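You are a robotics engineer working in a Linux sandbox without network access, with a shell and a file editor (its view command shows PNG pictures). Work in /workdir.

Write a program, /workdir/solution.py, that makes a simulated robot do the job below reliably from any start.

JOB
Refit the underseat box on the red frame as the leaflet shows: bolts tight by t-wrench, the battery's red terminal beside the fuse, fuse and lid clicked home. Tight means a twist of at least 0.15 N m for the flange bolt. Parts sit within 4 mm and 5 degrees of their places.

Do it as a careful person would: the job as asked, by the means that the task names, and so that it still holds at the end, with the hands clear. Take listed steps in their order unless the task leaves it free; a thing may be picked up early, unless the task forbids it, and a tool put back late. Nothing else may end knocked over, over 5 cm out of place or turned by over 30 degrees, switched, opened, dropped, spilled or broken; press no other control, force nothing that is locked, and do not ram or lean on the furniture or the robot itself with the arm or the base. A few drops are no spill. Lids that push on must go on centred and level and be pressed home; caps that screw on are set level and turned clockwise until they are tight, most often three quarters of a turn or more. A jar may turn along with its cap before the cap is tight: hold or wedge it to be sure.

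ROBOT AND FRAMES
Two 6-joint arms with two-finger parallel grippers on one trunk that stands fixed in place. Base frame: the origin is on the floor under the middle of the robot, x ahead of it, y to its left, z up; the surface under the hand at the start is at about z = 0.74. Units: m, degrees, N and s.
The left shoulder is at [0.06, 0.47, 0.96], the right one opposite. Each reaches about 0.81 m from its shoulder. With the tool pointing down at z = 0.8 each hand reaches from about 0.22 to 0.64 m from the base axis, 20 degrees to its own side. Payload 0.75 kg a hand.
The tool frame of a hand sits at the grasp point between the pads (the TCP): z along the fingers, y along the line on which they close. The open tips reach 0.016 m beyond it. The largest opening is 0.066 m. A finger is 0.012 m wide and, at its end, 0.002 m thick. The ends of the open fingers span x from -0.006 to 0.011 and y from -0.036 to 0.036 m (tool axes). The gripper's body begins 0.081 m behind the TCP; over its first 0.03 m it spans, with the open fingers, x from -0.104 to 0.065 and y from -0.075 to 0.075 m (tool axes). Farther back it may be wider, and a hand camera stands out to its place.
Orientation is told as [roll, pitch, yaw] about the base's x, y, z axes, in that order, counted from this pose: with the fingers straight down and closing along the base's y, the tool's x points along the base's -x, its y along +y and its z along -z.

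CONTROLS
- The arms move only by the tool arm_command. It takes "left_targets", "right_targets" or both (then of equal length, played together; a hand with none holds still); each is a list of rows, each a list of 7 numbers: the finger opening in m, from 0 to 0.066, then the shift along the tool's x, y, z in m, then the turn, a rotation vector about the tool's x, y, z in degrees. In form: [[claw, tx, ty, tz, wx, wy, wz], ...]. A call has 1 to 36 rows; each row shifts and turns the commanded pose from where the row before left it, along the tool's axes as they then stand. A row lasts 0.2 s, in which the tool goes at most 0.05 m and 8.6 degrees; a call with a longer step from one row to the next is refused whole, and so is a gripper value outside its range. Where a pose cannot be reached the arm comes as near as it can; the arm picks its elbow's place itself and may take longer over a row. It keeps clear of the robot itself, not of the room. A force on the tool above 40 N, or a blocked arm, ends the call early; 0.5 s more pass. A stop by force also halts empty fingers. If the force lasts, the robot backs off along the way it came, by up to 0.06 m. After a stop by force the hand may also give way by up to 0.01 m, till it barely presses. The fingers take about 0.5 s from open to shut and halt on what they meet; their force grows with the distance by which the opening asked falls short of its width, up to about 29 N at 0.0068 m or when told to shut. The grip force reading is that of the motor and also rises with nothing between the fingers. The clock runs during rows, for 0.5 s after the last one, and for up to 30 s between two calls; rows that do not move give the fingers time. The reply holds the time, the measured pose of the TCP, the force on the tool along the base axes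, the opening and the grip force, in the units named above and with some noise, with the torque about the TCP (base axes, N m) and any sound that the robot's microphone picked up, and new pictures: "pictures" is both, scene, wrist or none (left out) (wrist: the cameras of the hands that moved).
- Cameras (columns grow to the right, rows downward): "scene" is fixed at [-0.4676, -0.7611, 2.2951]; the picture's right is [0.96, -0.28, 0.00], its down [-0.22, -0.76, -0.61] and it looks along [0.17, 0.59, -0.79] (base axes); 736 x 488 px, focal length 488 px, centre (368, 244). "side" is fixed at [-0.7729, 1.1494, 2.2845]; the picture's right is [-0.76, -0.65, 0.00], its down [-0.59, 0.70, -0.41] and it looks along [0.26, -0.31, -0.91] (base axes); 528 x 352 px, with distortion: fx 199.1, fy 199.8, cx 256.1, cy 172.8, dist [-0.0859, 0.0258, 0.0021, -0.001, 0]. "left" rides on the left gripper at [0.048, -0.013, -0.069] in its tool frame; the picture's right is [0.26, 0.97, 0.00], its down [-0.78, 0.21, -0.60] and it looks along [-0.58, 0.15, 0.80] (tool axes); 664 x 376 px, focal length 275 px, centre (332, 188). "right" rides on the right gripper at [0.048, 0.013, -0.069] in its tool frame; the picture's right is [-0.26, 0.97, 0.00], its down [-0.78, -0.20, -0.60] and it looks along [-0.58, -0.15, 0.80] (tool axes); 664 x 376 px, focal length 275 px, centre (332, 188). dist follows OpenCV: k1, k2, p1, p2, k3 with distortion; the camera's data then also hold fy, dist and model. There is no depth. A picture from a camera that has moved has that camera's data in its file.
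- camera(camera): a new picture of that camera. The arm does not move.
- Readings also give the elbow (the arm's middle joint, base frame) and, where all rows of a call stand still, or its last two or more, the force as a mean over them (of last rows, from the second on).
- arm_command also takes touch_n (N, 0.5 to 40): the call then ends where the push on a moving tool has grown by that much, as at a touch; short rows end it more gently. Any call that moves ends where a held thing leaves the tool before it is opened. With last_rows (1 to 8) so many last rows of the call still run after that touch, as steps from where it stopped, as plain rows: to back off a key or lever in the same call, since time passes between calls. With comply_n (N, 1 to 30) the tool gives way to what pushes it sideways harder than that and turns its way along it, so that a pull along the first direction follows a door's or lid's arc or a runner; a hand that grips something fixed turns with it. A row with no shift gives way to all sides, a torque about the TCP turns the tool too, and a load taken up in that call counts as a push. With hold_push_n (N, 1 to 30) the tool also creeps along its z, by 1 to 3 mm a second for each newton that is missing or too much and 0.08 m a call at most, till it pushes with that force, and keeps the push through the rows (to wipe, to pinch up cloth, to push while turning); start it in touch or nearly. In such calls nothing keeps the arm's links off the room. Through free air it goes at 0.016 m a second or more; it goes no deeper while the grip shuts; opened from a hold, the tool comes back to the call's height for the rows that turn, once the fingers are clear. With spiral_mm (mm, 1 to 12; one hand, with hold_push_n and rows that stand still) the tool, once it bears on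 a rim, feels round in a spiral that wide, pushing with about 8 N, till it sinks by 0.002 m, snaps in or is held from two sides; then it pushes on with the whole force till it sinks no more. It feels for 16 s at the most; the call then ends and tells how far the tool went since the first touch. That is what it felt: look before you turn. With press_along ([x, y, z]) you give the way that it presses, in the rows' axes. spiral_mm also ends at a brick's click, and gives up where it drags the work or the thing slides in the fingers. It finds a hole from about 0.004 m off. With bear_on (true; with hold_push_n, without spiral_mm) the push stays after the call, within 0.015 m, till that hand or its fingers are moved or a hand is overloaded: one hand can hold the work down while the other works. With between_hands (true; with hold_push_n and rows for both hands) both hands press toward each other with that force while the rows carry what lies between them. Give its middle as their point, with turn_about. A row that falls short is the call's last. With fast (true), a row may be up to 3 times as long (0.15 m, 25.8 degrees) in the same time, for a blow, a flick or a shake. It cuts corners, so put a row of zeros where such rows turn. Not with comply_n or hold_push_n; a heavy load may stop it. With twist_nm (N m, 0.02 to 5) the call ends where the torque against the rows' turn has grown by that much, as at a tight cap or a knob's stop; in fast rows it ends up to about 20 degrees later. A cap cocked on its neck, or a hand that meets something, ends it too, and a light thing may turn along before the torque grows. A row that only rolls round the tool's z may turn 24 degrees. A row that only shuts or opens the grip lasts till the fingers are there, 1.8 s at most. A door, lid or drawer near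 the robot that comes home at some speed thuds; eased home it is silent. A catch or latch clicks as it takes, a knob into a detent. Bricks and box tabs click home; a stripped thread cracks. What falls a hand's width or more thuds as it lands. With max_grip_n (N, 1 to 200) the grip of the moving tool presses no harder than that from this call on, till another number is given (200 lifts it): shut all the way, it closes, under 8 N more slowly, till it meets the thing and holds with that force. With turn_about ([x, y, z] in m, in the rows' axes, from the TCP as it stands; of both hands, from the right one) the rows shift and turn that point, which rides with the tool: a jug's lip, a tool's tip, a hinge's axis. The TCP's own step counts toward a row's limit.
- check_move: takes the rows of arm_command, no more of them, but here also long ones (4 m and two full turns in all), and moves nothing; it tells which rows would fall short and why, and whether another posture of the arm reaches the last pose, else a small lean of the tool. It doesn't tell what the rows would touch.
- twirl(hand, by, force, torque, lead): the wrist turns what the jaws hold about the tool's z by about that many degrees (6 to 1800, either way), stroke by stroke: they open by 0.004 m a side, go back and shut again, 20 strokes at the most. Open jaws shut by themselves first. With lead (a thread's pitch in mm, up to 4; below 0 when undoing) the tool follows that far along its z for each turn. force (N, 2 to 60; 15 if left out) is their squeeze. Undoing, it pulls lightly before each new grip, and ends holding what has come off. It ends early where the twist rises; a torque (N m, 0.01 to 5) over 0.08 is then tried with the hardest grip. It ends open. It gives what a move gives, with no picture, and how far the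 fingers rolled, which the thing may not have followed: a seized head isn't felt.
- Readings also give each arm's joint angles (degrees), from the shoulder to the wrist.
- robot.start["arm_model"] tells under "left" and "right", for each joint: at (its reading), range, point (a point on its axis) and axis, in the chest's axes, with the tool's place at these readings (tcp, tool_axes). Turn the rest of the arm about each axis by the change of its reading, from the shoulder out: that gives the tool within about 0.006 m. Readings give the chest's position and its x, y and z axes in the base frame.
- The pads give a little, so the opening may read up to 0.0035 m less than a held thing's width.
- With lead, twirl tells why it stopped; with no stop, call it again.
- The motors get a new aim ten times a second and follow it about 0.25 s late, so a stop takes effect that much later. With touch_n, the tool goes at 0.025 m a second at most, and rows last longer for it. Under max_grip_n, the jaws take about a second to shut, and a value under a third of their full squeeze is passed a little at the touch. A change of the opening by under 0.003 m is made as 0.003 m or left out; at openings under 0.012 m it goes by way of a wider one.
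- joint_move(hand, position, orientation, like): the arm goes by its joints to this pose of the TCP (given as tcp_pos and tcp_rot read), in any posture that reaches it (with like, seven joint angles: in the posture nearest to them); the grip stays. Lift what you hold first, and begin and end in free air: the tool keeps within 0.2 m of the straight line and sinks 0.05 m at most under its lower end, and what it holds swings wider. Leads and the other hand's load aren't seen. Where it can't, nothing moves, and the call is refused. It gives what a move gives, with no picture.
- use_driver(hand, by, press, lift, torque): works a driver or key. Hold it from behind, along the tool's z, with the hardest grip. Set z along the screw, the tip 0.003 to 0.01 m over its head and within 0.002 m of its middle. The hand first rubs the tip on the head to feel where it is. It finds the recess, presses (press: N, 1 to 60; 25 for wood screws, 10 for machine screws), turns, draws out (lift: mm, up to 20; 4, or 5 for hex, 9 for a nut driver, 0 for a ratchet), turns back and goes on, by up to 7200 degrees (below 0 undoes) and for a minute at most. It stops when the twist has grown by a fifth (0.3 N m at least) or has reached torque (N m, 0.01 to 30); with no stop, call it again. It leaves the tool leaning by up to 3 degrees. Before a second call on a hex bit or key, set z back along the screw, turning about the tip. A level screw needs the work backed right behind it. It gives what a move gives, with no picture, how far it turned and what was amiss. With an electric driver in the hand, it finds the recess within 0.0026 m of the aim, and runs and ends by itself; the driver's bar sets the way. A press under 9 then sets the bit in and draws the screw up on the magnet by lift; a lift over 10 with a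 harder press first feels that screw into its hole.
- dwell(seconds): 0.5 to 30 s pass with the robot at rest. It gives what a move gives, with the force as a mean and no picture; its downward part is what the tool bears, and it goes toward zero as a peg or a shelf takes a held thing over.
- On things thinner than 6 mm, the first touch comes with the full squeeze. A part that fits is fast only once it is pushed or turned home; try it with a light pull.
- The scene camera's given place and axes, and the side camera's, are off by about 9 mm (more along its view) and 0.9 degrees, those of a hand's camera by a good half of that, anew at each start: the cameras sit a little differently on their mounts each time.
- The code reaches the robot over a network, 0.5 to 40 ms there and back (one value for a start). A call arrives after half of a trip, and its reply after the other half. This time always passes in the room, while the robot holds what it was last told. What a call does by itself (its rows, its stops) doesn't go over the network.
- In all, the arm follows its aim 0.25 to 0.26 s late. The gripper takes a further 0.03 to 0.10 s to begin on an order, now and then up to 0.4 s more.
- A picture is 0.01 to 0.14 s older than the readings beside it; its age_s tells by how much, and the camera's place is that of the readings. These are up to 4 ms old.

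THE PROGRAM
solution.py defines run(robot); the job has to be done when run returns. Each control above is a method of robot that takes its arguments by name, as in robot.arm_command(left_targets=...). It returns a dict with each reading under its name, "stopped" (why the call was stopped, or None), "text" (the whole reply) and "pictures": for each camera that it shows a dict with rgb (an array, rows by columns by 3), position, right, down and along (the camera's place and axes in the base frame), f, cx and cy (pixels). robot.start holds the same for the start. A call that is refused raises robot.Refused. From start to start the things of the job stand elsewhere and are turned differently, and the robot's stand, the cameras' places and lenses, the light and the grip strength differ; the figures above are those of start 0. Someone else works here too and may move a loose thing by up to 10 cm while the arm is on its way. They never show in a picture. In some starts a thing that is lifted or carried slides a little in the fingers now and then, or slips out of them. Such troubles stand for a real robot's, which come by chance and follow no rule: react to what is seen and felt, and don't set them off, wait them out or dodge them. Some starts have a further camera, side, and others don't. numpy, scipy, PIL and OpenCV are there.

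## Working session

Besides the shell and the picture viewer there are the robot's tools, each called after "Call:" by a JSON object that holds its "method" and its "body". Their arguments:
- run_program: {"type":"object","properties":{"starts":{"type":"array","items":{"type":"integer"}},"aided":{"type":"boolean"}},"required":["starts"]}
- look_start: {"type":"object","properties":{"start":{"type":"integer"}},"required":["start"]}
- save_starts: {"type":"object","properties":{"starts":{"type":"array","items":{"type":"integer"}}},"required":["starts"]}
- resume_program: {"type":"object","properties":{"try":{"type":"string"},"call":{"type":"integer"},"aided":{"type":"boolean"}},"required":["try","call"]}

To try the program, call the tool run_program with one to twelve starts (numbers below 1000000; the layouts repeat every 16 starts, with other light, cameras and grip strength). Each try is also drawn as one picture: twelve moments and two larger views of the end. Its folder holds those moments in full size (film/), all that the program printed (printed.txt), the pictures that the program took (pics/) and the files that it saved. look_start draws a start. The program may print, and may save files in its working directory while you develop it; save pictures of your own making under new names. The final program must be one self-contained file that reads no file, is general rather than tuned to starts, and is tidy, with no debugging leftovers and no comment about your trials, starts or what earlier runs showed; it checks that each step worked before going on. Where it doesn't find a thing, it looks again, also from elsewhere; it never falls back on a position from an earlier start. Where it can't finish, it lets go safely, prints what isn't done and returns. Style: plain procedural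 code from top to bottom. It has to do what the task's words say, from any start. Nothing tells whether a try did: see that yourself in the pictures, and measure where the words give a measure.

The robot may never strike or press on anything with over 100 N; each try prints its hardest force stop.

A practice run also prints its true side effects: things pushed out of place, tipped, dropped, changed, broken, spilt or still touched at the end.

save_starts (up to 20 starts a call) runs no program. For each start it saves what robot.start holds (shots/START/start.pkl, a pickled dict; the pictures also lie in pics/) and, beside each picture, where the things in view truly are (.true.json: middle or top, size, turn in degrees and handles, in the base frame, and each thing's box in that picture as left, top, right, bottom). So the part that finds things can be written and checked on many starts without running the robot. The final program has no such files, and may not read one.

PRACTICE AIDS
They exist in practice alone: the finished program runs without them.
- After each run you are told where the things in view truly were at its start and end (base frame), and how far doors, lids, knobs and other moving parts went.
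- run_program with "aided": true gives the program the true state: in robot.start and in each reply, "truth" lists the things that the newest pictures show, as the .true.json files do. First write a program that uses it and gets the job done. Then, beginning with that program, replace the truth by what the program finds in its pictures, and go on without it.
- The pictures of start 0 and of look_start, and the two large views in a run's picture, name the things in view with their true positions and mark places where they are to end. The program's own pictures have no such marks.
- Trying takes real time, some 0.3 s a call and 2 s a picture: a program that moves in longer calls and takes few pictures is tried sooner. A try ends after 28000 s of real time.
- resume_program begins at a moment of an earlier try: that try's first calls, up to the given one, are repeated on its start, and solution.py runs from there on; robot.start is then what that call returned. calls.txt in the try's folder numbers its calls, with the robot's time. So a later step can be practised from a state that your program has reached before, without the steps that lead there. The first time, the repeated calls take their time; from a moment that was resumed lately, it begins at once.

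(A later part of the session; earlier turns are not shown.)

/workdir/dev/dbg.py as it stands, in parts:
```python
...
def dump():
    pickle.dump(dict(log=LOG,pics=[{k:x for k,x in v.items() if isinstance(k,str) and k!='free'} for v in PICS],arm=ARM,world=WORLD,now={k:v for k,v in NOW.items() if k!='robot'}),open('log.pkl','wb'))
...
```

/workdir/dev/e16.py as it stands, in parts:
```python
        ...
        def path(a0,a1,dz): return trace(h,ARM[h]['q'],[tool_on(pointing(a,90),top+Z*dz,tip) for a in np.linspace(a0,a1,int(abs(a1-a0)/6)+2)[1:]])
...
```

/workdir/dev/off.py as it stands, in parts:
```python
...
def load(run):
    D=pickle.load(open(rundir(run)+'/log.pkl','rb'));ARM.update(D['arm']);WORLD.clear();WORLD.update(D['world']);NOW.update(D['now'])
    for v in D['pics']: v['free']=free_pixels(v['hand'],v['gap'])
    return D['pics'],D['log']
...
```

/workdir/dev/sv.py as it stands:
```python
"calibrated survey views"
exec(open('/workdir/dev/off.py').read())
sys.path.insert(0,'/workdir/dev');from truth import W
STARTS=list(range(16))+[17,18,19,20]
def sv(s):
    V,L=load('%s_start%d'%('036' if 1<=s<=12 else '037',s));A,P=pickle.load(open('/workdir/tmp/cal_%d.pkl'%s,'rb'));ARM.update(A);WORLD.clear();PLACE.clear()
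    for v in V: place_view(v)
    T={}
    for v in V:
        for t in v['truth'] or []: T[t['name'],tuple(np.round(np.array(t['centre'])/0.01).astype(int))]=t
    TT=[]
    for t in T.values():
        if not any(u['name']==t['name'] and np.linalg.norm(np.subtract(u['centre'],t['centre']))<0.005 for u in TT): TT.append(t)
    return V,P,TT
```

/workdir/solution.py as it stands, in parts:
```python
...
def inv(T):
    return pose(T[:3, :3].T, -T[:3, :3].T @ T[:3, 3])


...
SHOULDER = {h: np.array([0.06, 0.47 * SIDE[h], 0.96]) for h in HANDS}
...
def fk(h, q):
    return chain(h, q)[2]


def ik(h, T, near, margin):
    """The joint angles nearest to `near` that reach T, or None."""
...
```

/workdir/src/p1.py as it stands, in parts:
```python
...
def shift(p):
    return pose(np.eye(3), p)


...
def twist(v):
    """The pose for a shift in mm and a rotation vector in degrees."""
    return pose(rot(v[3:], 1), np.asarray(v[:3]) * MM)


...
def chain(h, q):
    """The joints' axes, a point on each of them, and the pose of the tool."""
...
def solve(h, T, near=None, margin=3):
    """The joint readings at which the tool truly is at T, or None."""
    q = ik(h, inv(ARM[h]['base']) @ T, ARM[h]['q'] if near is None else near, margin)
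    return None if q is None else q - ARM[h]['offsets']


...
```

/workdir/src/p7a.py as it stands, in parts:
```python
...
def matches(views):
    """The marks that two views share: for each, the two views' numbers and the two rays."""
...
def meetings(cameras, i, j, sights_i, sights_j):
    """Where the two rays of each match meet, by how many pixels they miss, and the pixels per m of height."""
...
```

```bash
cd /workdir; for f in e9 e11 e12 e13 e14 e16 e17 e22 e23 w1; do echo "#### $f"; cat dev/$f.py; done
```

```text
#### e9
def run(robot):
    begin(robot);world0()
    try:
        park('right');h='left'
        c=np.array([0.4316,0.4125,0.74])
        V=look(h,c+0.007*Z,0.14,2);B,s=fit_bolt(V,c);print(desc(B),s)
        axis=unit(B[:3,2]*[1,1,0]);across=np.cross(Z,axis);opts=[]
        for lean,flip in product((0,-15,15,-30,30),(1,-1)):
            T=lowered(tool_on(facing(-rot(across,lean)@Z,flip*across),at(B,[0,0,0.003])),0.7405);q=solve(h,T)
            if q is not None: opts.append((min(clearance(h,q,0.024,tips=0.02),0.015)-abs(lean)*1e-5,lean,flip,T));print(lean,flip,q.round(),opts[-1][0])
        T=max(opts,key=lambda o:o[0])[3]
        print('gap',pinch(h,T,0.024));show('pinch',h);v=snap(h);tell('bolt')
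        G=inv(here(h))@B
        line(h,up(0.04)@T);snap(h);tell('bolt')
        S=pose(rz(100-bearing(axis))@B[:3,:3],[0.30,0.03,B[2,3]])
        T=S@inv(G);travel(h,solve(h,up(0.03)@T));line(h,T,step=0.005);settle(h,PAD,at(T,PAD),0.001,(0.3,0.3,1));show('lay',h)
        grip(h,0.024);snap(h);line(h,up(0.04)@T,step=0.01);v=snap(h);tell('bolt')
        c=S[:3,3]*[1,1,0]+0.74*Z
        B,s=fit_bolt([v]+look(h,c+0.007*Z,0.13,1),c,8);print(desc(B),s)
        axis=unit(B[:3,2]*[1,1,0]);across=np.cross(Z,axis)
        R=pointing(bearing(-axis),43,180)
        T=lowered(tool_on(R,at(B,[0,0,0.005])),0.7403);q=solve(h,T);print(q,clearance(h,q,0.024,tips=0.02))
        print('gap',pinch(h,T,0.024));show('pinch',h);v=snap(h);tell('bolt')
        G=inv(here(h))@B;print('in hand',desc(G))
        line(h,up(0.04)@T);v=snap(h);tell('bolt')
        B,s=refine([v],BOLT,v['tool']@G,[1,1,1,5,5,5]);G=inv(v['tool'])@B;print('in hand',desc(G),s)
        travel(h,solve(h,pose(pointing(-60,60),[0.42,0.1,0.98])))
        v=snap(h)
        for w in look('right',at(here(h)@G,[0,0,0]),0.14,2,tilts=(60,75,90,105)): pass
        print('G',G.tolist())
    finally: dump()
#### e11
def run(robot):
    begin(robot);world0()
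    try:
        h='left';ARM[h]['gap']=0
        G=pose(ry(-119),[0.0072,0.0003,0.0152]);tip=at(G,[0,0,-0.0097])
        collar=np.array([0.4477,0.2291,0.864]);hole=np.array([0.4455,0.2295,0.8588])
        def st(tag):
            show(tag,h);print('   tip',((at(here(h),tip)-hole)*1000).round(1));snap(h);snap('right')
            for t in NOW['truth']:
                if 'bolt' in t['name'] and t['centre'][2]>0.8 or 'box' in t['name']: print('       ',t['centre'],t['yaw'],t['tilt'],t['foot_top_z'])
        def swing(a0,a1,dz,**k):
            qs=trace(h,ARM[h]['q'],[tool_on(pointing(a,61),hole+Z*dz,tip) for a in np.linspace(a0,a1,int(abs(a1-a0)/6)+2)[1:]])
            print(least_room(h,qs,0.02,('other arm',),0.02));follow(h,qs,**k)
        st('start')
        swing(-50,-108,-0.004);st('turn')
        for i in range(7):
            follow(h,[joints(h)]);grip(h,0.022);st('open')
            swing(-108,-48,0.0);learn(h);settle(h,tip,hole,0.0007,tries=3);st('back')
            grip(h,0);st('shut')
            swing(-48,-108,-0.003);st('turn')
        follow(h,[joints(h)]);grip(h,0.022);line(h,up(0.03)@goal(h));st('end')
    finally: dump()
#### e12
WRENCH=shape(4,prism(ring(4.5,16),28,160,True),prism(ring(8.5,24),0,28,True))
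def run(robot):
    begin(robot);world0()
    try:
        h='left'
        hole=np.array([0.4455,0.2295,0.868])
        V=look(h,hole,0.12,2,skip=('frame',))
        fits=[refine(V,BOLT,pose(rz(a),hole),[1,1,1,0.3,0.3,10]) for a in(0,20,40)]
        for T,s in fits: print(desc(T),s)
        park('right')
        W=np.array([0.396,0.537,0.748]);pad=np.array([0.0027,0,0.004])
        del WORLD['wrench']
        best=[]
        for az in range(-90,100,15):
            T=tool_on(pointing(az,90),W+0.098*Z,pad);q=solve(h,T);q2=solve(h,T@up(-0.05))
            if q is not None and q2 is not None: print(az,q.round(),q2.round(),clearance(h,q,0.04))
        T=tool_on(pointing(60,90),W+0.098*Z,pad)
        world0();travel(h,solve(h,T@up(-0.06)),0.04);snap(h);del WORLD['wrench']
        line(h,T,step=0.01);learn(h);settle(h,pad,at(T,pad));snap(h)
        print(grip(h,0));show('shut',h);snap(h);tell('wrench')
        G=inv(here(h))@shift(W)
        hold(h,at(G,np.r_[lattice((0,0),(0,0),(0,160)),lattice((-90,90),(0,0),(160,160))]),0.19,at(G,[0,0,0.12]),at(G,[0,0,0]))
        line(h,up(0.07)@T,step=0.008);show('up',h);snap(h);tell('wrench')
        T=pose(pointing(-60,90),[0.40,0.12,1.13]);travel(h,solve(h,T));show('mid',h);snap(h);tell('wrench')
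        print('G',G.tolist())
        c=at(here(h)@G,[0,0,0]);print(c)
        for tl in((130,140),(90,),(90,)):
            for v in look('right',c,0.13,1,tilts=tl): print(desc(v['camera']));tell('wrench')
    finally: dump()
#### e13
def run(robot):
    begin(robot);world0()
    try:
        h='left';ARM[h]['gap']=0;del WORLD['wrench']
        G=np.array([[-0.0037, -0.01272, -0.99991, 0.1003], [-0.91386, 0.40602, -0.00179, 0.001], [0.40601, 0.91377, -0.01313, 0.0047], [0.0, 0.0, 0.0, 1.0]]);tip=G[:3,3]
        held=at(G,np.r_[lattice((0,0),(0,0),(0,160)),lattice((-90,90),(0,0),(160,160))])
        hold(h,held,0.19,at(G,[0,0,0.12]),tip)
        top=np.array([0.4453,0.2293,0.8766])
        def st(tag):
            show(tag,h);print('   tip',((at(here(h),tip)-top)*1000).round(1));snap(h);snap('right')
            for t in NOW['truth']:
                if 'bolt' in t['name'] and t['centre'][2]>0.8 or 'wrench' in t['name']: print('       ',t['name'],t['centre'],t['yaw'],t['tilt'],t['foot_top_z'])
        def swing(a0,a1,dz,**k):
            qs=trace(h,ARM[h]['q'],[tool_on(pointing(a,90),top+Z*dz,tip) for a in np.linspace(a0,a1,int(abs(a1-a0)/6)+2)[1:]])
            follow(h,qs,**k)
        park('right')
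        T=tool_on(pointing(10,90),top,tip)
        travel(h,solve(h,up(0.03)@T));print(ARM[h]['q'])
        look('right',top+0.01*Z,0.17,1,tilts=(60,70),skip=('frame',))
        line(h,up(0.003)@T,step=0.008);learn(h);settle(h,tip,top+0.003*Z,0.0004);st('hover')
        line(h,up(-0.004)@T,step=0.003);st('touch')
        for a in range(10,-80,-15):
            swing(a,a-15,-0.008);st('a %d'%(a-15))
    finally: dump()
#### e14
def run(robot):
    begin(robot);world0()
    try:
        h='left';ARM[h]['gap']=0;del WORLD['wrench']
        tip=np.array([0.1003,0.001,0.0047])
        hold(h)
        top=np.array([0.4453,0.2293,0.8766-0.0085])
        def st(tag,pic=True):
            r=NOW['read']
            if pic: snap(h)
            snap('right')
            b=[t for t in NOW['truth'] if 'bolt' in t['name'] and t['centre'][2]>0.8];w=[t for t in NOW['truth'] if 'wrench' in t['name']]
            print('[%d] %s t %.0f tip %s F %s M %s gap %s'%(len(LOG),tag,r['t'],((at(here(h),tip)-top)*1000).round(1),r[h+'_wrist_force'],r[h+'_ft_torque'],opening(h)),*[(t['centre'],t['yaw'],t['tilt']) for t in b+w])
        def swing(a0,a1,dz,**k):
            qs=trace(h,ARM[h]['q'],[tool_on(pointing(a,90),top+Z*dz,tip) for a in np.linspace(a0,a1,int(abs(a1-a0)/6)+2)[1:]])
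            return follow(h,qs,**k)
        a=-80
        for i in range(22):
            grip(h,0.02)
            if i<3: st('open')
            swing(a,25,0);learn(h)
            st('back',i<3)
            grip(h,0)
            if i<3: st('shut')
            ok=swing(25,-89,0,twist_nm=0.1);st('turn %d'%i)
            a=-89 if ok else bearing(here(h)[:3,2])
    finally: dump()
#### e16
def run(robot):
    begin(robot);world0()
    try:
        h='left';ARM[h]['gap']=0;del WORLD['wrench']
        tip=np.array([0.1003,0.001,0.0047])
        hold(h)
        top=np.array([0.4453,0.2293,0.8655])
        def st(tag,pic=False):
            r=NOW['read']
            if pic: snap(h)
            snap('right')
            b=[t for t in NOW['truth'] if 'bolt' in t['name'] and t['centre'][2]>0.8];w=[t for t in NOW['truth'] if 'wrench' in t['name']]
            print('[%d] %s t %.0f az %.1f tip %s F %s M %s gap %s'%(len(LOG),tag,r['t'],bearing(here(h)[:3,2]),((at(here(h),tip)-top)*1000).round(1),r[h+'_wrist_force'],r[h+'_ft_torque'],opening(h)),*[(t['centre'],t['yaw'],t['tilt']) for t in b+w])
        def path(a0,a1,dz): return trace(h,ARM[h]['q'],[tool_on(pointing(a,90),top+Z*dz,tip) for a in np.linspace(a0,a1,int(abs(a1-a0)/6)+2)[1:]])
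        def swing(a0,a1,dz,**k): return follow(h,path(a0,a1,dz),**k)
        def raw(a0,a1,dz,**k):
            qs=path(a0,a1,dz);ARM[h]['q']=qs[-1];return send(h,[aim(h,q) for q in qs],**k)
        grip(h,0.066);st('wide',True)
        look('right',top+0.1*Z,0.25,1,tilts=(60,70),skip=('frame',))
        swing(-89,-30,0.002);st('wide',True)
        swing(-30,26,0.002);learn(h);st('wide',True)
        tip=np.array([0.0027+0.16,0,0.022])
        T=tool_on(pointing(26,90),top,tip)
        line(h,up(-0.06)@T);line(h,T);learn(h);settle(h,tip-0.16*X,top+0.16*Z);st('high',True);grip(h,0);st('shut',True)
        for a in range(26,-30,-2):
            ok=raw(a,a-2,0);st('lever %d'%(a-2),a%10==0)
            if not ok or abs(NOW['read'][h+'_ft_torque'][2])>2: break
        follow(h,[joints(h)]);st('ease');grip(h,0.066);st('open',True)
    finally: dump()
#### e17
def run(robot):
    begin(robot);world0()
    try:
        h='left';del WORLD['wrench']
        top=np.array([0.4453,0.2293,0.8655]);tip=np.array([0.1003,0,0.0047])
        line(h,up(-0.06)@goal(h));line(h,tool_on(pointing(-30,90),top,tip));learn(h);settle(h,tip-0.1*X,top+0.1*Z);grip(h,0);show('shut',h)
        G=inv(here(h))@pose(rz(159),top);tip=G[:3,3];print(desc(G))
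        hold(h,at(G,np.r_[lattice((0,0),(0,0),(0,160)),lattice((-90,90),(0,0),(160,160))]),0.19,at(G,[0,0,0.12]),tip)
        line(h,up(0.04)@goal(h),step=0.005);show('up',h);snap(h);snap('right');tell('wrench')
        park('right')
        W=np.array([0.396,0.537,0.748])
        for az in range(-180,180,15):
            T=tool_on(pointing(az,90),W,tip);q=solve(h,T);q2=solve(h,up(0.06)@T)
            if q is not None and q2 is not None: print(az,q.round(),q2.round(),clearance(h,q,0.04,('load',)))
        T=tool_on(pointing(60,90),W,tip)
        travel(h,solve(h,up(0.075)@T));line(h,up(0.053)@T,step=0.008);learn(h);settle(h,tip,W+0.053*Z);snap(h);tell('wrench')
        line(h,up(0.035)@T,step=0.003);show('in',h);line(h,up(0.001)@T,step=0.006);show('down',h);snap(h);tell('wrench')
        hold(h);grip(h,0.04);line(h,T@up(-0.06));snap(h);tell('wrench');world0()
        WORLD['wrench']=[block(shift(W),(-90,90),(-90,90),(150,170)),WORLD['wrench'][0]]
        # battery
        B=pose(rz(-114),[0.5455,0.349,0.74])
        look(h,at(B,[0,0,0.087]),0.2,2,skip=('battery',))
        look(h,[0.494,0.159,0.79],0.22,3,tilts=(0,10,20),skip=('frame',))
    finally: dump()
#### e22
def locate(name):
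    P=PLACE[name];K=kind(name)
    if name=='fuse' and not NOW.get('first'):
        NOW['first']=1;V=look('left',[0.307,0.22,0.748],0.12,2)[:0];t=[t for t in NOW['truth'] if 'fuse' in t['name']][0];print(t)
        c=np.array(t['centre'])-[0,0.003,0];V+=look('left',c,0.12,2,skip=(name,))
        fits=[refine(V,FUSE,pose(R,c-R[:,2]*0.017),[2,2,0.5,1,1,4]) for R in(rz(t['yaw']+a)@ry(87) for a in(0,180))]
        print([(desc(T),s) for T,s in fits]);P=max(fits,key=lambda f:f[1])[0]
    else:
        V=look('left',at(P,np.array(K['centre'])*MM),0.13 if name=='fuse' else 0.2,2,skip=(name,));P,s=refine(V,K['model'],P,[2,2,0.5,1,1,4]);print(name,desc(P),s)
    put(name,P);tell(name)
def run(robot):
    begin(robot);BX=pose(rz(-90.2),[0.4956,0.0463,0.7538]);world1(BX)
    try:
        h='left';ARM[h]['gap']=0.044;put('battery',BX@shift([-0.1119,0,0.0044]));del WORLD['fuse'];PLACE['fuse']=None
        for i,(x,y,z) in enumerate([(0.4438,0.4712,0.747),(0.389,0.481,0.755),(0.364,0.321,0.755)]): put('bolt %d'%i,shift([x,y,z]))
        ends=[lifts(BX@pose(rz(a),SOCKET*MM-0.014*Z),0.06) for a in(0,180)]
        h,how,way=fetch('fuse',ends);P=up(-0.003)@way[0];I=ARM[h]['inside']
        def st(tag,n='fuse'):
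            show(tag,h);print('    thing',desc(inv(P)@here(h)@I));snap(h);snap('right');tell(n)
        travel(h,solve(h,way[-1]@inv(I),solve(h,P@inv(I),parked(h))));check_hold(h,how);I=ARM[h]['inside']
        look('right',P[:3,3]+0.03*Z,0.17,1,tilts=(30,45),skip=('box',))
        T=enter(h,P,0.014,0.006,0.0016,0.015);st('entered')
        for d in(0,4,8,12,16):
            line(h,up(-d*MM)@T,step=0.003);st('d %d'%d)
    finally: dump()
#### e23
def locate(name):
    P=PLACE[name];K=kind(name)
    V=look('left',at(P,np.array(K['centre'])*MM),0.2,2,skip=(name,));P,s=refine(V,K['model'],P,[2,2,0.5,1,1,4]);print(name,desc(P),s)
    put(name,P);tell(name)
def run(robot):
    begin(robot);BX=pose(rz(-90.2),[0.4956,0.0463,0.7538]);world1(BX)
    try:
        h='left';ARM[h]['gap']=0;put('battery',BX@shift([-0.1119,0,0.0044]));del WORLD['fuse']
        for i,(x,y,z) in enumerate([(0.4438,0.4712,0.747),(0.389,0.481,0.755),(0.364,0.321,0.755)]): put('bolt %d'%i,shift([x,y,z]))
        let_go(h,0.03,0.06);snap(h);tell('fuse')
        V=look(h,at(BX,[-0.107,0,0.1]),0.2,2,skip=('box','battery'));B,s=refine(V,BOX,BX,[1,1,1,0.3,0.3,0.3]);print('box',desc(B),s);tell('fuse','box')
        put('lid',pose(rz(169.4),[0.5983,0.5021,0.74]))
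        ends=[lifts(B@shift([-.107,0,.0995]),0.04)]
        h,how,way=fetch('lid',ends);P=up(-0.003)@way[0];I=ARM[h]['inside'];print(h,desc(I))
        def st(tag,n='lid'):
            show(tag,h);print('    thing',desc(inv(P)@here(h)@I));snap(h);snap('right');tell(n)
        travel(h,solve(h,way[-1]@inv(I),solve(h,P@inv(I),parked(h))));check_hold(h,how);I=ARM[h]['inside']
        look('right',P[:3,3]+0.01*Z,0.22,1,tilts=(30,45),skip=('box','battery'))
        T=P@inv(I);line(h,up(0.014)@T,step=0.008);learn(h);settle(h,up(0.013)@T,I[:3,3],0.0005,0.06);st('hover')
        for d in(-8,-4,0,4,8,12,16,20,24):
            line(h,up(-d*MM)@T,step=0.003);st('d %d'%d)
    finally: dump()
#### w1
def world1(B=pose(rz(-90),[0.4947,0.0475,0.754])):
    world0();WORLD['frame']=frame_blocks(FRAME0);WORLD['box']=box_blocks(B)
    WORLD['battery']=battery_blocks(pose(rz(-114.5),[0.5451,0.349,0.74]));WORLD['lid']=lid_blocks(pose(rz(169.4),[0.5983,0.5021,0.74]))
    WORLD['wrench']=[block(pose(rz(-107),[0.396,0.537,0.748]),(-90,90),(-5,5),(155,165)),WORLD['wrench'][0]]
```

```bash
cd /workdir; export OMP_NUM_THREADS=1; cat > tmp/t15.py <<'E'
exec(open('/workdir/dev/sv.py').read())
import os
def grav(h,q):
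    axes, points, T = chain(h, q)
    shoulder, elbow, wrist = points[1:4]
    links = ((0.8, 0.3 * shoulder + 0.7 * elbow, 2), (0.35, 0.65 * elbow + 0.35 * wrist, 3),
             (0.45, 0.15 * elbow + 0.85 * wrist, 4), (0.85, wrist + 0.07 * T[:3, 2], 6))
    own = np.zeros(6)
    for mass, centre, n in links:
        own[:n] -= 9.81 * mass * np.cross(axes[:n], centre - points[:n])[:, 2]
    return own
def model(v,p):
    h,q=v['hand'],v['q']
    S=shift(SHOULDER[h]);pre=S@twist(p[3])@inv(S)
    q2=ik(h,pre@v['fk']@twist(p[4]),q,-50)
    if q2 is None: q2=q
    return S@twist(p[0])@inv(S)@fk(h,q2+p[1]+p[5]*v['g']+p[6]*v['way'])@MOUNT[h]@twist(p[2])
for s in map(int,sys.argv[1:]):
    V,P,T=sv(s)
    _,L=load('%s_start%d'%('036' if 1<=s<=12 else '037',s))
    for v in V:
        v['fk']=fk(v['hand'],v['q']);v['g']=grav(v['hand'],v['q'])
        r=L[v['call']-3][2];v['way']=np.zeros(6)
    f='/workdir/tmp/match_%d.pkl'%s
    if not os.path.exists(f):
        V2,P,T=sv(s);pickle.dump(matches(V2),open(f,'wb'))
    i,j,a,b,n=pickle.load(open(f,'rb'));N=len(i)
    def obs(x):
        x=x.reshape(2,7,6);C=np.array([model(v,x[int(v['hand']=='right')]) for v in V]);p,m,sh=meetings(C,i,j,a,b);return np.r_[m,(p[:,2]-0.74)*sh],p
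    o=[1,1,1,2.5,2.5,2];m=[4,4,9,.3,.3,.3];z=[1e-4]*6;pre6=[15,15,15,1,1,1];t3=[8,8,8,1e-4,1e-4,1e-4];g=[1e-4,.1,.1,.3,.3,1e-4];base=[2,2,1,.3,.3,.02]
    x0=np.zeros(84)
    for tag,d in(('pre6',z+o+m+pre6+z+z+z),('pre6+t3',z+o+m+pre6+t3+z+z),('pre6+g',z+o+m+pre6+z+g+z),('pre6+t3+g',z+o+m+pre6+t3+g+z),('pre6+t6+g+base',base+o+m+pre6+[8,8,8,1,1,1]+g+z)):
        d=np.tile(d,2);x=x0.copy();use=np.flatnonzero(d>1e-3)
        for sc in((40,25,15,10,6,4,3,2,1.5,1,.9,.8,.8,.8) if tag=='pre6' else (3,2,1.5,1,.9,.8,.8,.8)):
            e,p=obs(x);J=np.transpose([obs(x+st)[0]-e for st in (np.diag(d)*0.01)[use]])/0.01
            w=np.r_[np.ones(N),(np.abs(p[:,2]-0.74)<0.004)*(sc<1)*0.5]/np.tile(1+n/20,2)/(1+(e/sc)**2)**2
            x[use]-=d[use]*np.linalg.solve((J.T*w)@J+np.eye(len(use)),(J.T*w)@e+x[use]/d[use])
        if tag=='pre6': x0=x.copy()
        e,p=obs(x);e=e[:N];print(s,tag,'cost %.1f'%np.sum(e**2/(1+(e/.8)**2)/(1+n/20)),np.percentile(np.abs(e),[25,50,75]).round(3),flush=True)
        for r in x[use].reshape(2,-1): print('      ',r.round(2))
E
(python tmp/t15.py 10 9 0 > tmp/o1.txt &  python tmp/t15.py 13 3 5 > tmp/o2.txt; wait); cat tmp/o1.txt tmp/o2.txt
```

```text
10 pre6 cost 1264.8 [0.173 0.417 1.73 ]
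       [ -0.26   0.1   -0.41   1.21  -5.57   2.28  -1.06   1.07   6.53  -0.1   -0.16  -0.05 -17.03  -0.17   0.89  -0.02   0.23  -0.23]
       [-0.59 -0.27  0.46  2.76  1.71  4.76  1.84  1.21  8.69  0.08  0.15  0.23  6.55 -1.58  0.9   0.06  0.02 -0.59]
10 pre6+t3 cost 1249.1 [0.163 0.409 1.663]
       [ -0.13   0.02  -0.4    1.19  -5.56   2.31  -2.2   -0.56   7.95  -0.04  -0.16  -0.04 -21.38  -1.69   0.9   -0.18   0.84  -0.07  -0.4    1.33  -2.13]
       [-0.46 -0.23  0.46  2.78  1.73  4.75  1.88  3.06  6.82  0.05  0.15  0.24  6.15 -3.18  3.02 -0.17  0.43 -0.46  0.5   0.15  2.7 ]
10 pre6+g cost 1244.6 [0.16  0.404 1.69 ]
       [ -0.11  -0.29  -0.11   1.21  -5.56   2.28  -1.18   1.17   6.61  -0.09  -0.14  -0.03 -21.17   0.05   0.96  -0.05   0.3   -0.05   0.03  -0.01   0.06  -0.06]
       [-0.42 -0.12  0.61  2.76  1.73  4.77  1.93  1.33  8.37  0.06  0.14  0.23  6.67 -0.99  1.16  0.06  0.13 -0.42 -0.01 -0.06 -0.12 -0.04]
10 pre6+t3+g cost 1238.0 [0.165 0.405 1.692]
       [ -0.08  -0.67   0.03   1.19  -5.53   2.29  -1.87  -0.75   7.95  -0.12  -0.15  -0.04 -23.26  -1.67   0.45  -0.09   0.84   0.    -0.49   0.94  -2.42   0.05  -0.01  -0.03  -0.11]
       [-0.38 -0.13  0.51  2.79  1.73  4.78  1.04  2.93  6.5   0.04  0.14  0.24  5.76 -1.99  3.69 -0.08  0.71 -0.38 -0.08  1.02  2.77 -0.01 -0.03 -0.11  0.02]
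10 pre6+t6+g+base cost 1225.5 [0.161 0.393 1.725]
       [ -0.12   0.14   0.92  -0.11  -0.08  -0.    -0.09  -0.57   0.05   1.2   -5.54   1.85  -0.85  -1.73   6.27   0.36   0.06   0.1  -22.    -1.66  -1.12  -0.04   0.98  -0.04  -2.88   0.15  -2.05   0.15
  -0.55   0.46   0.04  -0.03  -0.17  -0.16]
       [ 0.12 -0.14  0.02 -0.05  0.19 -0.   -0.41 -0.1   0.52  2.79  1.73  3.83  0.78  2.97  6.43  0.04  0.02  0.12  6.02 -2.11  4.14 -0.12  0.52 -0.41 -0.23  1.38  2.83 -0.17 -0.04  0.96 -0.01 -0.04 -0.1
  0.02]
9 pre6 cost 1021.0 [0.145 0.344 0.871]
       [ 0.03  0.31 -0.32 -0.75  3.37  2.54  1.13  0.06  1.84  0.45  0.02  0.08 17.29  0.12  0.08 -0.04  0.18  0.03]
       [-0.08  0.26 -0.86  0.46 -0.27 -3.56 -0.11  2.04  2.22 -0.23 -0.14 -0.21  0.36 -2.89  0.13 -0.    0.5  -0.08]
9 pre6+t3 cost 951.6 [0.134 0.322 0.745]
       [ 0.29  0.4  -0.44 -0.73  3.39  2.54 -4.67  4.55 -1.56  0.41  0.01  0.11  9.01  7.61  1.79 -0.03 -0.03  0.3   3.06  5.73  5.96]
       [ 0.19  0.26 -0.87  0.45 -0.27 -3.56 -0.47  1.15  0.97 -0.22 -0.14 -0.2   1.51  3.96  1.11 -0.03  0.22  0.19 -1.55  0.02  0.38]
9 pre6+g cost 1006.7 [0.136 0.318 0.837]
       [ 0.12  0.42 -0.25 -0.76  3.4   2.55  1.18  0.02  1.76  0.44  0.03  0.08 13.68 -0.7   1.29  0.04  0.62  0.13 -0.   -0.04 -0.05 -0.03]
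       [-0.01  0.18 -0.74  0.47 -0.25 -3.55 -0.02  2.13  1.94 -0.24 -0.14 -0.21 -0.07 -2.87  1.89 -0.2   1.1  -0.01 -0.   -0.03 -0.08 -0.03]
9 pre6+t3+g cost 944.9 [0.132 0.317 0.734]
       [ 0.33  0.44 -0.58 -0.73  3.39  2.53 -4.75  4.12 -2.28  0.41  0.01  0.1   8.44  7.85  0.07  0.08 -0.13  0.33  2.31  5.93  5.84 -0.01  0.04  0.01 -0.2 ]
       [ 0.24  0.14 -0.65  0.46 -0.24 -3.56 -0.23  1.39  1.18 -0.24 -0.14 -0.2   2.64  4.28 -1.88  0.02  0.15  0.24 -1.09 -0.12  0.16  0.   -0.05 -0.06  0.  ]
9 pre6+t6+g+base cost 941.9 [0.131 0.314 0.731]
       [ 0.14 -0.3  -0.36  0.14 -0.04  0.    0.32  0.42 -0.56 -0.73  3.4   2.03 -5.63  4.12 -1.65  0.32 -0.18 -0.04  8.08  7.29  0.41 -0.05 -0.1   0.33  2.99  6.93  5.39 -0.22  0.14  0.51 -0.01  0.03 -0.
 -0.19]
       [-0.14  0.3   0.08  0.02  0.01  0.    0.23  0.14 -0.65  0.46 -0.24 -2.87 -0.    1.33  1.2  -0.02  0.01 -0.07  2.4   3.21 -2.07  0.01  0.14  0.23 -1.27 -0.59 -0.1   0.25 -0.18 -0.71  0.   -0.05 -0.08
 -0.01]
0 pre6 cost 985.1 [0.139 0.33  0.797]
       [ 0.19 -0.16  0.02 -1.13 -0.69 -0.71 -5.5  -0.25  1.13 -0.14  0.2   0.16 -0.53  0.87  0.3  -0.12  0.22  0.19]
       [-0.35 -0.16  0.13  2.29  0.8   0.24 -2.26  5.3   6.43 -0.52 -0.02  0.    6.01 -1.95 -0.19  0.15  0.06 -0.35]
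0 pre6+t3 cost 980.8 [0.136 0.326 0.796]
       [ 0.18 -0.16  0.02 -1.13 -0.69 -0.7  -3.19 -2.65  1.62 -0.14  0.22  0.16 -0.1  -1.76  0.15 -0.12  0.2   0.18 -2.19 -1.79 -1.81]
       [-0.37 -0.12  0.12  2.3   0.82  0.22 -1.75  6.46  2.66 -0.53 -0.03 -0.01  5.97 -4.13 -0.29  0.16  0.02 -0.37 -1.16 -0.8   3.64]
0 pre6+g cost 983.3 [0.136 0.325 0.796]
       [ 0.19 -0.2   0.02 -1.14 -0.67 -0.71 -5.53 -0.15  0.89 -0.15  0.2   0.17 -0.66  0.89 -0.17 -0.1   0.23  0.19  0.   -0.   -0.1  -0.03]
       [-0.35 -0.19  0.22  2.29  0.8   0.24 -2.25  5.32  6.44 -0.52 -0.02  0.    5.75 -1.72 -0.32  0.15  0.05 -0.35  0.   -0.02  0.01  0.03]
0 pre6+t3+g cost 978.7 [0.135 0.325 0.792]
       [ 0.2  -0.2   0.01 -1.14 -0.68 -0.68 -2.41 -2.38  0.32 -0.16  0.22  0.16 -0.67 -1.81 -0.33 -0.1   0.22  0.2  -2.86 -2.42 -0.91  0.   -0.   -0.13 -0.04]
       [-0.35 -0.12  0.1   2.3   0.8   0.22 -1.99  6.59  2.69 -0.51 -0.03 -0.    5.93 -4.07 -0.14  0.17 -0.   -0.35 -1.19 -0.56  3.86  0.    0.01  0.05  0.04]
0 pre6+t6+g+base cost 978.3 [0.134 0.324 0.792]
       [-0.03  0.21 -0.04 -0.03  0.03  0.    0.21 -0.2   0.   -1.14 -0.68 -0.55 -2.64 -2.52 -0.09 -0.11  0.04  0.03 -0.73 -1.97 -0.27 -0.07  0.19  0.21 -3.13 -1.85 -0.7  -0.23  0.02 -0.14  0.    0.   -0.12
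 -0.04]
       [ 0.03 -0.21  0.    0.02 -0.03 -0.   -0.35 -0.13  0.11  2.3   0.81  0.17 -2.1   5.8   1.71 -0.    0.    0.02  5.97 -3.79 -0.21  0.16  0.04 -0.35 -2.91 -0.97  3.78  0.18 -0.5   0.04  0.    0.    0.05
  0.04]
13 pre6 cost 937.3 [0.111 0.26  0.61 ]
       [ 0.77 -0.14  0.15 -4.95 -0.71  1.16  3.45  0.16  3.18 -0.58 -0.12 -0.08 -2.53  3.67 -0.13 -0.32  0.05  0.77]
       [-0.25  0.21 -0.21  1.37  0.11  2.05 -1.21 -4.21 -0.66 -0.18  0.09  0.13 -2.32 -1.54 -0.19  0.09 -0.12 -0.25]
13 pre6+t3 cost 935.4 [0.109 0.256 0.607]
       [ 0.81 -0.13  0.14 -4.95 -0.7   1.14  2.94 -0.16  4.05 -0.58 -0.12 -0.08 -1.96  4.09 -0.47 -0.33  0.    0.81  0.4   0.38 -0.93]
       [-0.21  0.2  -0.21  1.37  0.11  2.05 -1.18 -2.73  1.71 -0.19  0.1   0.14 -0.32 -1.15 -0.08  0.07 -0.13 -0.21  2.54  0.72 -0.95]
13 pre6+g cost 933.4 [0.109 0.255 0.61 ]
       [ 0.83 -0.09  0.13 -4.96 -0.7   1.15  3.41  0.21  2.98 -0.58 -0.12 -0.08 -2.24  3.61 -0.19 -0.3   0.05  0.83 -0.01 -0.01 -0.07 -0.04]
       [-0.19  0.45 -0.39  1.38  0.11  2.05 -1.27 -4.3  -0.53 -0.17  0.09  0.14 -0.27 -2.27  0.42  0.1  -0.16 -0.19 -0.01  0.02  0.04 -0.02]
13 pre6+t3+g cost 931.8 [0.109 0.254 0.612]
       [ 0.89 -0.14  0.2  -4.95 -0.69  1.14  2.97 -0.17  3.98 -0.59 -0.12 -0.07 -1.91  3.76 -0.71 -0.32  0.    0.89  0.4   0.3  -1.05 -0.   -0.02 -0.05 -0.03]
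       [-0.13  0.44 -0.39  1.37  0.11  2.05 -1.08 -2.83  1.98 -0.18  0.1   0.14  1.85 -1.94  0.51  0.09 -0.17 -0.13  2.64  0.59 -1.05 -0.01  0.02  0.05 -0.02]
13 pre6+t6+g+base cost 930.1 [0.107 0.251 0.607]
       [ 0.18  0.26 -0.09 -0.23 -0.05  0.    0.89 -0.16  0.18 -4.95 -0.69  0.91  3.33 -1.26  2.85 -0.05 -0.04 -0.02 -2.12  4.05 -0.7  -0.1   0.04  0.89 -1.79  0.39 -1.21 -0.03 -0.55  0.23  0.   -0.01 -0.03
 -0.03]
       [-0.18 -0.26 -0.2  -0.01  0.   -0.   -0.13  0.43 -0.39  1.38  0.11  1.65 -1.26 -3.05  1.79 -0.01 -0.    0.05  2.03 -1.14  0.73  0.08 -0.18 -0.13  2.12  0.77 -1.19 -0.09 -0.2   0.41 -0.01  0.02  0.05
 -0.02]
3 pre6 cost 936.1 [0.137 0.33  0.833]
       [-0.48  0.    0.21  1.99 -0.6  -1.24  2.42  5.76  1.76 -0.06 -0.3  -0.27  0.24  0.17 -1.69 -0.18 -0.07 -0.48]
       [ 0.11  0.23 -0.45 -1.49 -0.03  1.29 -5.2  -2.   -0.08  0.24 -0.29 -0.15 -5.67  1.47 -0.3  -0.15  0.12  0.11]
3 pre6+t3 cost 934.7 [0.136 0.328 0.833]
       [-0.39 -0.    0.21  1.99 -0.6  -1.24  3.85  4.53 -0.91 -0.05 -0.3  -0.28 -0.77 -1.59 -1.4  -0.12  0.03 -0.39 -2.84 -0.71  1.3 ]
       [ 0.2   0.24 -0.47 -1.49 -0.03  1.3  -3.92 -0.59  1.29  0.25 -0.29 -0.16 -3.81 -0.22 -0.92 -0.11  0.19  0.2   2.18 -0.75 -0.24]
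3 pre6+g cost 931.0 [0.133 0.325 0.829]
       [-0.5  -0.07  0.06  1.99 -0.61 -1.25  2.48  5.69  1.97 -0.06 -0.3  -0.28 -0.05 -0.24 -1.28 -0.15 -0.05 -0.5   0.    0.05  0.03  0.03]
       [ 0.1   0.02 -0.39 -1.5  -0.01  1.29 -5.14 -1.86 -0.42  0.22 -0.29 -0.15 -6.04  1.62 -0.76 -0.19  0.2   0.1   0.01  0.   -0.11 -0.04]
3 pre6+t3+g cost 929.8 [0.131 0.324 0.829]
       [-0.39 -0.05  0.06  2.   -0.61 -1.24  3.54  4.59 -1.53 -0.04 -0.31 -0.29 -1.01 -1.79  0.21 -0.06  0.04 -0.39 -3.14 -0.22  2.08  0.    0.04  0.03  0.04]
       [ 0.21  0.06 -0.42 -1.49 -0.02  1.3  -3.2  -0.73  1.49  0.23 -0.29 -0.16 -3.85 -0.04 -0.94 -0.12  0.25  0.21  2.45 -1.36 -0.81  0.01  0.   -0.12 -0.03]
3 pre6+t6+g+base cost 929.8 [0.132 0.324 0.828]
       [-0.05  0.02  0.14  0.    0.03 -0.   -0.4  -0.03  0.06  2.   -0.61 -0.99  4.12  4.61 -1.24 -0.01 -0.04 -0.08 -0.71 -1.55  0.2  -0.05  0.03 -0.4  -3.26 -1.17  1.81  0.33 -0.12 -0.25  0.    0.04  0.03
  0.04]
       [ 0.05 -0.02  0.07 -0.01  0.01  0.    0.19  0.06 -0.42 -1.49 -0.02  1.04 -2.94 -0.51  1.87  0.03 -0.03  0.03 -4.02  0.25 -1.01 -0.11  0.25  0.19  3.23 -1.78 -0.81  0.26  0.28  0.27  0.01  0.   -0.11
 -0.03]
5 pre6 cost 797.1 [0.099 0.232 0.531]
       [-0.42 -0.51 -0.16  2.81  2.05  3.74  1.69  1.74 -3.3  -0.31 -0.09  0.03  4.89 -1.74 -0.32  0.15  0.56 -0.42]
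       [ 0.51  0.58  0.16 -3.29  0.61  2.27  3.11  1.28 -4.64  0.21 -0.17 -0.09  3.4   3.83  1.32 -0.15 -0.53  0.51]
5 pre6+t3 cost 795.4 [0.099 0.231 0.527]
       [-0.42 -0.52 -0.16  2.81  2.05  3.74  2.    0.96 -3.63 -0.31 -0.09  0.02  4.67 -1.76 -0.05  0.16  0.59 -0.42 -0.93 -0.2  -0.22]
       [ 0.51  0.58  0.15 -3.28  0.63  2.26  2.12  0.99 -3.36  0.22 -0.18 -0.08  3.02  3.9   1.14 -0.15 -0.51  0.51  0.27  1.16 -1.35]
5 pre6+g cost 793.3 [0.101 0.231 0.527]
       [-0.41 -0.48 -0.23  2.81  2.05  3.73  1.72  1.74 -3.29 -0.31 -0.09  0.03  4.49 -1.58 -0.4   0.14  0.53 -0.41 -0.    0.02  0.05 -0.06]
       [ 0.53  0.49  0.29 -3.29  0.59  2.28  3.08  1.2  -4.39  0.23 -0.17 -0.08  3.5   3.98  1.25 -0.15 -0.56  0.53  0.   -0.02  0.04  0.14]
5 pre6+t3+g cost 791.6 [0.1   0.229 0.523]
       [-0.38 -0.49 -0.23  2.81  2.05  3.74  2.43  0.91 -3.83 -0.31 -0.09  0.02  3.93 -1.88  0.06  0.15  0.63 -0.38 -1.14 -0.58 -0.11 -0.    0.02  0.04 -0.07]
       [ 0.57  0.44  0.33 -3.28  0.61  2.26  2.82  0.84 -2.09  0.23 -0.18 -0.09  4.15  3.71  0.83 -0.11 -0.49  0.57  0.99  0.64 -2.25  0.01 -0.03  0.04  0.15]
5 pre6+t6+g+base cost 790.1 [0.099 0.226 0.52 ]
       [ 0.05  0.28  0.46 -0.03  0.05 -0.   -0.38 -0.49 -0.2   2.8   2.06  3.    2.23 -0.02 -4.75  0.04 -0.09  0.01  3.9  -1.98 -0.52  0.19  0.56 -0.38 -2.77 -0.06 -0.25 -0.07 -0.35  0.75 -0.    0.01  0.06
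 -0.06]
       [-0.04 -0.28 -0.09  0.    0.04  0.    0.57  0.45  0.33 -3.27  0.6   1.82  3.01  1.06 -1.83  0.03 -0.06 -0.01  4.01  4.18  0.85 -0.1  -0.55  0.57  1.64  0.45 -2.15  0.08  0.23  0.46  0.01 -0.02  0.04
  0.15]
```

```bash
cd /workdir; export OMP_NUM_THREADS=1; cat > tmp/t16.py <<'E'
exec(open('/workdir/dev/sv.py').read())
import os
def model(v,p):
    h,q=v['hand'],v['q']
    S=shift(SHOULDER[h]);pre=S@twist(p[3])@inv(S)
    q2=ik(h,pre@v['fk']@twist(p[4]),q,-50) if np.any(p[3]) or np.any(p[4]) else q
    if q2 is None: q2=q
    T=fk(h,q2+p[1])
    if np.any(p[5]):
        T0=fk(h,q2);T[:3,3]+=p[5][0]*(T0-T)[:3,3]
    return S@twist(p[0])@inv(S)@T@MOUNT[h]@twist(p[2])
for s in map(int,sys.argv[1:]):
    V,P,T=sv(s)
    for v in V: v['fk']=fk(v['hand'],v['q'])
    i,j,a,b,n=pickle.load(open('/workdir/tmp/match_%d.pkl'%s,'rb'));N=len(i)
    def obs(x):
        x=x.reshape(2,6,6);C=np.array([model(v,x[int(v['hand']=='right')]) for v in V]);p,m,sh=meetings(C,i,j,a,b);return np.r_[m,(p[:,2]-0.74)*sh],p
    o=[1,1,1,2.5,2.5,2];m=[4,4,9,.3,.3,.3];z=[1e-4]*6;pre6=[15,15,15,1,1,1];t3=[8,8,8,1e-4,1e-4,1e-4];al=[1]+z[1:];base=[2,2,1,.3,.3,.02]
    for tag,d in(('base15',[15,15,15,.5,.5,.02]+o+m+z+z+z),('base+alpha',base+o+m+z+z+al),('base15+pre3+alpha',[15,15,15,.5,.5,.02]+o+m+[15,15,15,1e-4,1e-4,1e-4]+z+al)):
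        d=np.tile(d,2);x=np.zeros(72);use=np.flatnonzero(d>1e-3)
        for sc in(40,25,15,10,6,4,3,2,1.5,1,.9,.8,.8,.8):
            e,p=obs(x);J=np.transpose([obs(x+st)[0]-e for st in (np.diag(d)*0.01)[use]])/0.01
            w=np.r_[np.ones(N),(np.abs(p[:,2]-0.74)<0.004)*(sc<1)*0.5]/np.tile(1+n/20,2)/(1+(e/sc)**2)**2
            x[use]-=d[use]*np.linalg.solve((J.T*w)@J+np.eye(len(use)),(J.T*w)@e+x[use]/d[use])
        e,p=obs(x);e=e[:N];print(s,tag,'cost %.1f'%np.sum(e**2/(1+(e/.8)**2)/(1+n/20)),np.percentile(np.abs(e),[25,50,75]).round(3),flush=True)
        for r in x[use].reshape(2,-1): print('      ',r.round(2))
        print('   per view',np.array([np.median(np.abs(e[(i==k)|(j==k)])) if np.any((i==k)|(j==k)) else -1 for k in range(len(V))]).round(1))
E
(python tmp/t16.py 10 13 > tmp/o1.txt &  python tmp/t16.py 9 5 > tmp/o2.txt; wait); cat tmp/o1.txt tmp/o2.txt
```

```text
10 base15 cost 1435.0 [0.227 0.586 2.051]
       [-14.12   0.25   1.82   0.22   0.43  -0.    -0.2   -0.23  -0.3    1.15  -5.61   2.25  -1.12   1.37   6.89  -0.06  -0.17  -0.05]
       [14.5  -0.81  0.42  0.09  0.07 -0.   -0.84 -0.24  0.35  2.74  1.72  4.71  1.74  1.15  8.54  0.07  0.14  0.22]
   per view [ 0.5  0.6  0.6  1.5  0.5  0.4  1.1 22.5  4.4  2.1  0.5  0.4  0.5  0.5  0.4  0.4  1.1  0.5  0.4  0.4  0.4  0.3  0.6  0.4  0.5  0.5  0.3  0.4  0.3  0.5  0.4  0.4  0.5  0.4  0.4  0.4  0.3  0.5  0.4
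  0.4]
10 base+alpha cost 1436.1 [0.23  0.592 2.041]
       [-0.72  0.65  1.01  0.21  0.31 -0.   -1.88 -0.18 -0.33  1.14 -5.62  2.23 -1.19  1.57  6.99 -0.04 -0.16 -0.05  0.01]
       [ 0.72 -0.65  0.15  0.05  0.04 -0.   -2.49 -0.25  0.34  2.74  1.72  4.74  1.7   1.19  8.5   0.07  0.14  0.23 -0.02]
   per view [ 0.5  0.6  0.6  1.5  0.5  0.4  1.  22.5  4.4  2.1  0.5  0.4  0.5  0.5  0.4  0.4  1.   0.5  0.5  0.4  0.4  0.4  0.6  0.4  0.5  0.5  0.3  0.4  0.3  0.5  0.4  0.4  0.5  0.4  0.4  0.4  0.3  0.5  0.4
  0.4]
10 base15+pre3+alpha cost 1419.1 [0.217 0.583 4.408]
       [ -0.94  -5.25   1.63  -0.29  -0.     0.     0.16   0.79  -0.64   1.16  -5.55   2.27  -1.73   0.42   6.94  -0.15  -0.07   0.02 -25.91  11.01   1.21   0.02]
       [ 0.92  5.4  -1.8   0.16  0.12 -0.   -0.58 -0.29  0.48  2.79  1.73  4.75  1.91  1.18  8.67  0.08  0.14  0.23  5.77 -1.87  2.67  0.04]
   per view [ 0.4  0.7  0.6  9.7  1.2  0.4  0.3 31.5  6.   1.3  0.5  0.4  0.4  0.6  0.3  0.7  0.5  0.6  0.6  0.6  0.3  0.3  0.5  0.3  0.5  0.4  0.3  0.3  0.3  0.3  0.3  0.3  0.4  0.3  0.3  0.3  0.3  0.4  0.3
  0.3]
13 base15 cost 974.5 [0.122 0.284 0.651]
       [ 3.1   2.99  0.08 -0.2   0.04  0.    1.13 -0.15  0.04 -4.99 -0.71  1.11  3.37  0.21  3.14 -0.57 -0.13 -0.08]
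       [-3.14 -2.88 -0.56  0.1  -0.15 -0.   -0.9   0.18 -0.2   1.38  0.12  2.05 -1.22 -4.2  -0.66 -0.18  0.09  0.13]
   per view [0.3 0.3 0.5 0.3 0.3 0.3 0.3 0.3 0.3 0.3 0.3 0.3 0.3 0.2 0.4 0.2 0.2 0.2 0.3 0.3 0.2 0.3 0.3 0.3 0.4 0.3 0.3 0.3 0.4 0.3 0.3 0.2 0.3 0.3 0.3 0.4 0.2 0.3 0.3 0.3]
13 base+alpha cost 974.7 [0.121 0.283 0.651]
       [ 0.2   2.77  0.03 -0.18  0.03  0.    1.49 -0.16  0.04 -5.   -0.71  1.11  3.3   0.2   3.12 -0.57 -0.12 -0.07  0.01]
       [-0.2  -2.77 -0.31  0.08 -0.13 -0.   -0.56  0.17 -0.2   1.38  0.12  2.05 -1.21 -4.19 -0.66 -0.18  0.09  0.13 -0.01]
   per view [0.3 0.3 0.5 0.3 0.3 0.3 0.3 0.3 0.3 0.3 0.3 0.3 0.3 0.2 0.3 0.2 0.2 0.2 0.3 0.3 0.2 0.3 0.3 0.3 0.4 0.3 0.3 0.3 0.4 0.3 0.3 0.2 0.3 0.3 0.3 0.4 0.2 0.3 0.3 0.3]
13 base15+pre3+alpha cost 931.7 [0.107 0.254 0.607]
       [ 3.72  1.64 -1.17 -0.33 -0.03  0.    1.14 -0.12  0.12 -4.96 -0.7   1.15  3.43  0.19  3.12 -0.58 -0.13 -0.08 -2.53  4.61  0.71 -0.  ]
       [-3.66 -1.66 -6.12  0.05 -0.15 -0.   -0.92  0.19 -0.23  1.39  0.11  2.06 -1.19 -4.28 -0.63 -0.18  0.09  0.13 -1.66  2.41  6.05  0.01]
   per view [0.3 0.3 0.2 0.2 0.3 0.2 0.3 0.2 0.3 0.2 0.3 0.3 0.3 0.2 0.3 0.2 0.2 0.2 0.2 0.2 0.2 0.2 0.3 0.2 0.4 0.3 0.3 0.3 0.5 0.3 0.3 0.2 0.3 0.2 0.3 0.4 0.2 0.3 0.3 0.3]
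9 base15 cost 1036.0 [0.146 0.339 0.88 ]
       [ 5.79  2.04  0.34  0.04 -0.08  0.    0.28  0.37 -0.46 -0.75  3.35  2.54  1.33  0.23  2.28  0.46  0.01  0.07]
       [-5.76 -1.8  -1.21  0.04  0.14  0.    0.13  0.27 -0.87  0.45 -0.26 -3.57 -0.2   2.04  2.18 -0.23 -0.13 -0.2 ]
   per view [0.4 0.4 0.4 0.3 0.5 0.3 0.4 0.4 0.7 0.3 0.3 9.1 0.4 0.3 0.3 0.5 0.4 0.3 0.3 0.4 0.3 0.3 0.3 0.3 0.3 0.3 0.2 0.3 0.2 0.3 0.2 0.3 0.3 0.3 0.3 0.2 0.3 0.3 0.2 0.3]
9 base+alpha cost 1032.5 [0.142 0.337 0.869]
       [-0.42  1.76  0.27  0.06 -0.08 -0.    1.01  0.36 -0.45 -0.76  3.3   2.51  1.34  0.31  2.21  0.46  0.    0.06 -0.06]
       [ 0.42 -1.76 -0.85  0.02  0.15  0.    0.88  0.27 -0.87  0.45 -0.26 -3.57 -0.18  2.03  2.23 -0.23 -0.13 -0.2  -0.01]
   per view [0.4 0.4 0.4 0.3 0.5 0.3 0.4 0.3 0.7 0.3 0.3 9.1 0.4 0.3 0.4 0.5 0.4 0.3 0.3 0.4 0.3 0.3 0.3 0.3 0.3 0.3 0.3 0.3 0.2 0.3 0.2 0.3 0.3 0.3 0.3 0.2 0.3 0.3 0.2 0.3]
9 base15+pre3+alpha cost 1032.6 [0.149 0.357 0.911]
       [ 0.27  0.69 -2.2   0.01 -0.26  0.    0.09  0.29 -0.3  -0.75  3.38  2.54  1.12  0.04  1.84  0.45  0.02  0.08 19.21  0.88 -0.24  0.02]
       [ 0.04 -1.13  4.15 -0.01  0.13 -0.   -0.15  0.26 -0.88  0.46 -0.26 -3.57 -0.12  2.05  2.3  -0.22 -0.14 -0.21  3.02  0.06 -6.33  0.04]
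   per view [0.4 0.4 0.4 0.4 0.7 0.3 0.4 0.4 0.6 0.3 0.5 2.8 0.4 0.3 0.3 0.5 0.4 0.5 0.3 0.3 0.3 0.3 0.3 0.3 0.3 0.3 0.3 0.3 0.2 0.3 0.3 0.3 0.3 0.3 0.3 0.2 0.3 0.3 0.2 0.3]
5 base15 cost 822.4 [0.116 0.258 0.546]
       [ 1.23 -2.6  -0.1   0.21  0.65 -0.   -0.89 -0.57 -0.13  2.76  2.04  3.73  1.67  1.73 -2.95 -0.32 -0.09  0.03]
       [-1.04  2.62  1.71 -0.18 -0.38  0.    0.98  0.59  0.07 -3.28  0.63  2.29  3.11  1.47 -4.63  0.24 -0.17 -0.08]
   per view [0.3 0.4 0.2 0.2 0.3 0.2 0.2 0.2 0.3 0.3 0.3 0.2 0.2 0.2 0.2 0.3 0.2 0.3 0.3 0.3 0.3 0.3 0.3 0.3 0.3 0.4 0.3 0.3 0.3 0.3 0.3 0.3 0.4 0.3 0.4 0.3 0.3 0.3 0.3 0.3]
5 base+alpha cost 822.3 [0.115 0.257 0.547]
       [ 0.03 -2.28 -0.33  0.2   0.6  -0.   -0.78 -0.55 -0.14  2.76  2.04  3.73  1.63  1.71 -2.98 -0.32 -0.09  0.03 -0.01]
       [-0.03  2.28  0.7  -0.08 -0.43  0.    1.12  0.6   0.06 -3.28  0.64  2.28  3.18  1.48 -4.69  0.24 -0.17 -0.09 -0.01]
   per view [0.3 0.4 0.2 0.2 0.3 0.2 0.2 0.2 0.2 0.3 0.3 0.2 0.2 0.2 0.2 0.3 0.2 0.3 0.3 0.3 0.3 0.3 0.3 0.3 0.3 0.4 0.3 0.3 0.3 0.3 0.3 0.3 0.3 0.3 0.4 0.3 0.3 0.3 0.3 0.3]
5 base15+pre3+alpha cost 797.6 [0.1   0.232 0.531]
       [-0.43  0.59  0.66  0.17  0.63 -0.   -0.93 -0.51 -0.15  2.79  2.04  3.74  1.62  1.8  -3.25 -0.31 -0.08  0.04  6.11 -1.99 -0.63 -0.01]
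       [ 0.49 -0.4  -2.23 -0.09 -0.47  0.    0.97  0.62  0.13 -3.3   0.62  2.26  3.12  1.34 -4.67  0.22 -0.17 -0.09  2.34  4.35  3.56 -0.01]
   per view [0.2 0.3 0.2 0.2 0.3 0.2 0.2 0.2 0.2 0.2 0.2 0.2 0.2 0.2 0.1 0.2 0.2 0.2 0.2 0.3 0.3 0.3 0.3 0.3 0.3 0.3 0.3 0.3 0.3 0.3 0.3 0.3 0.3 0.3 0.3 0.3 0.3 0.3 0.3 0.3]
```

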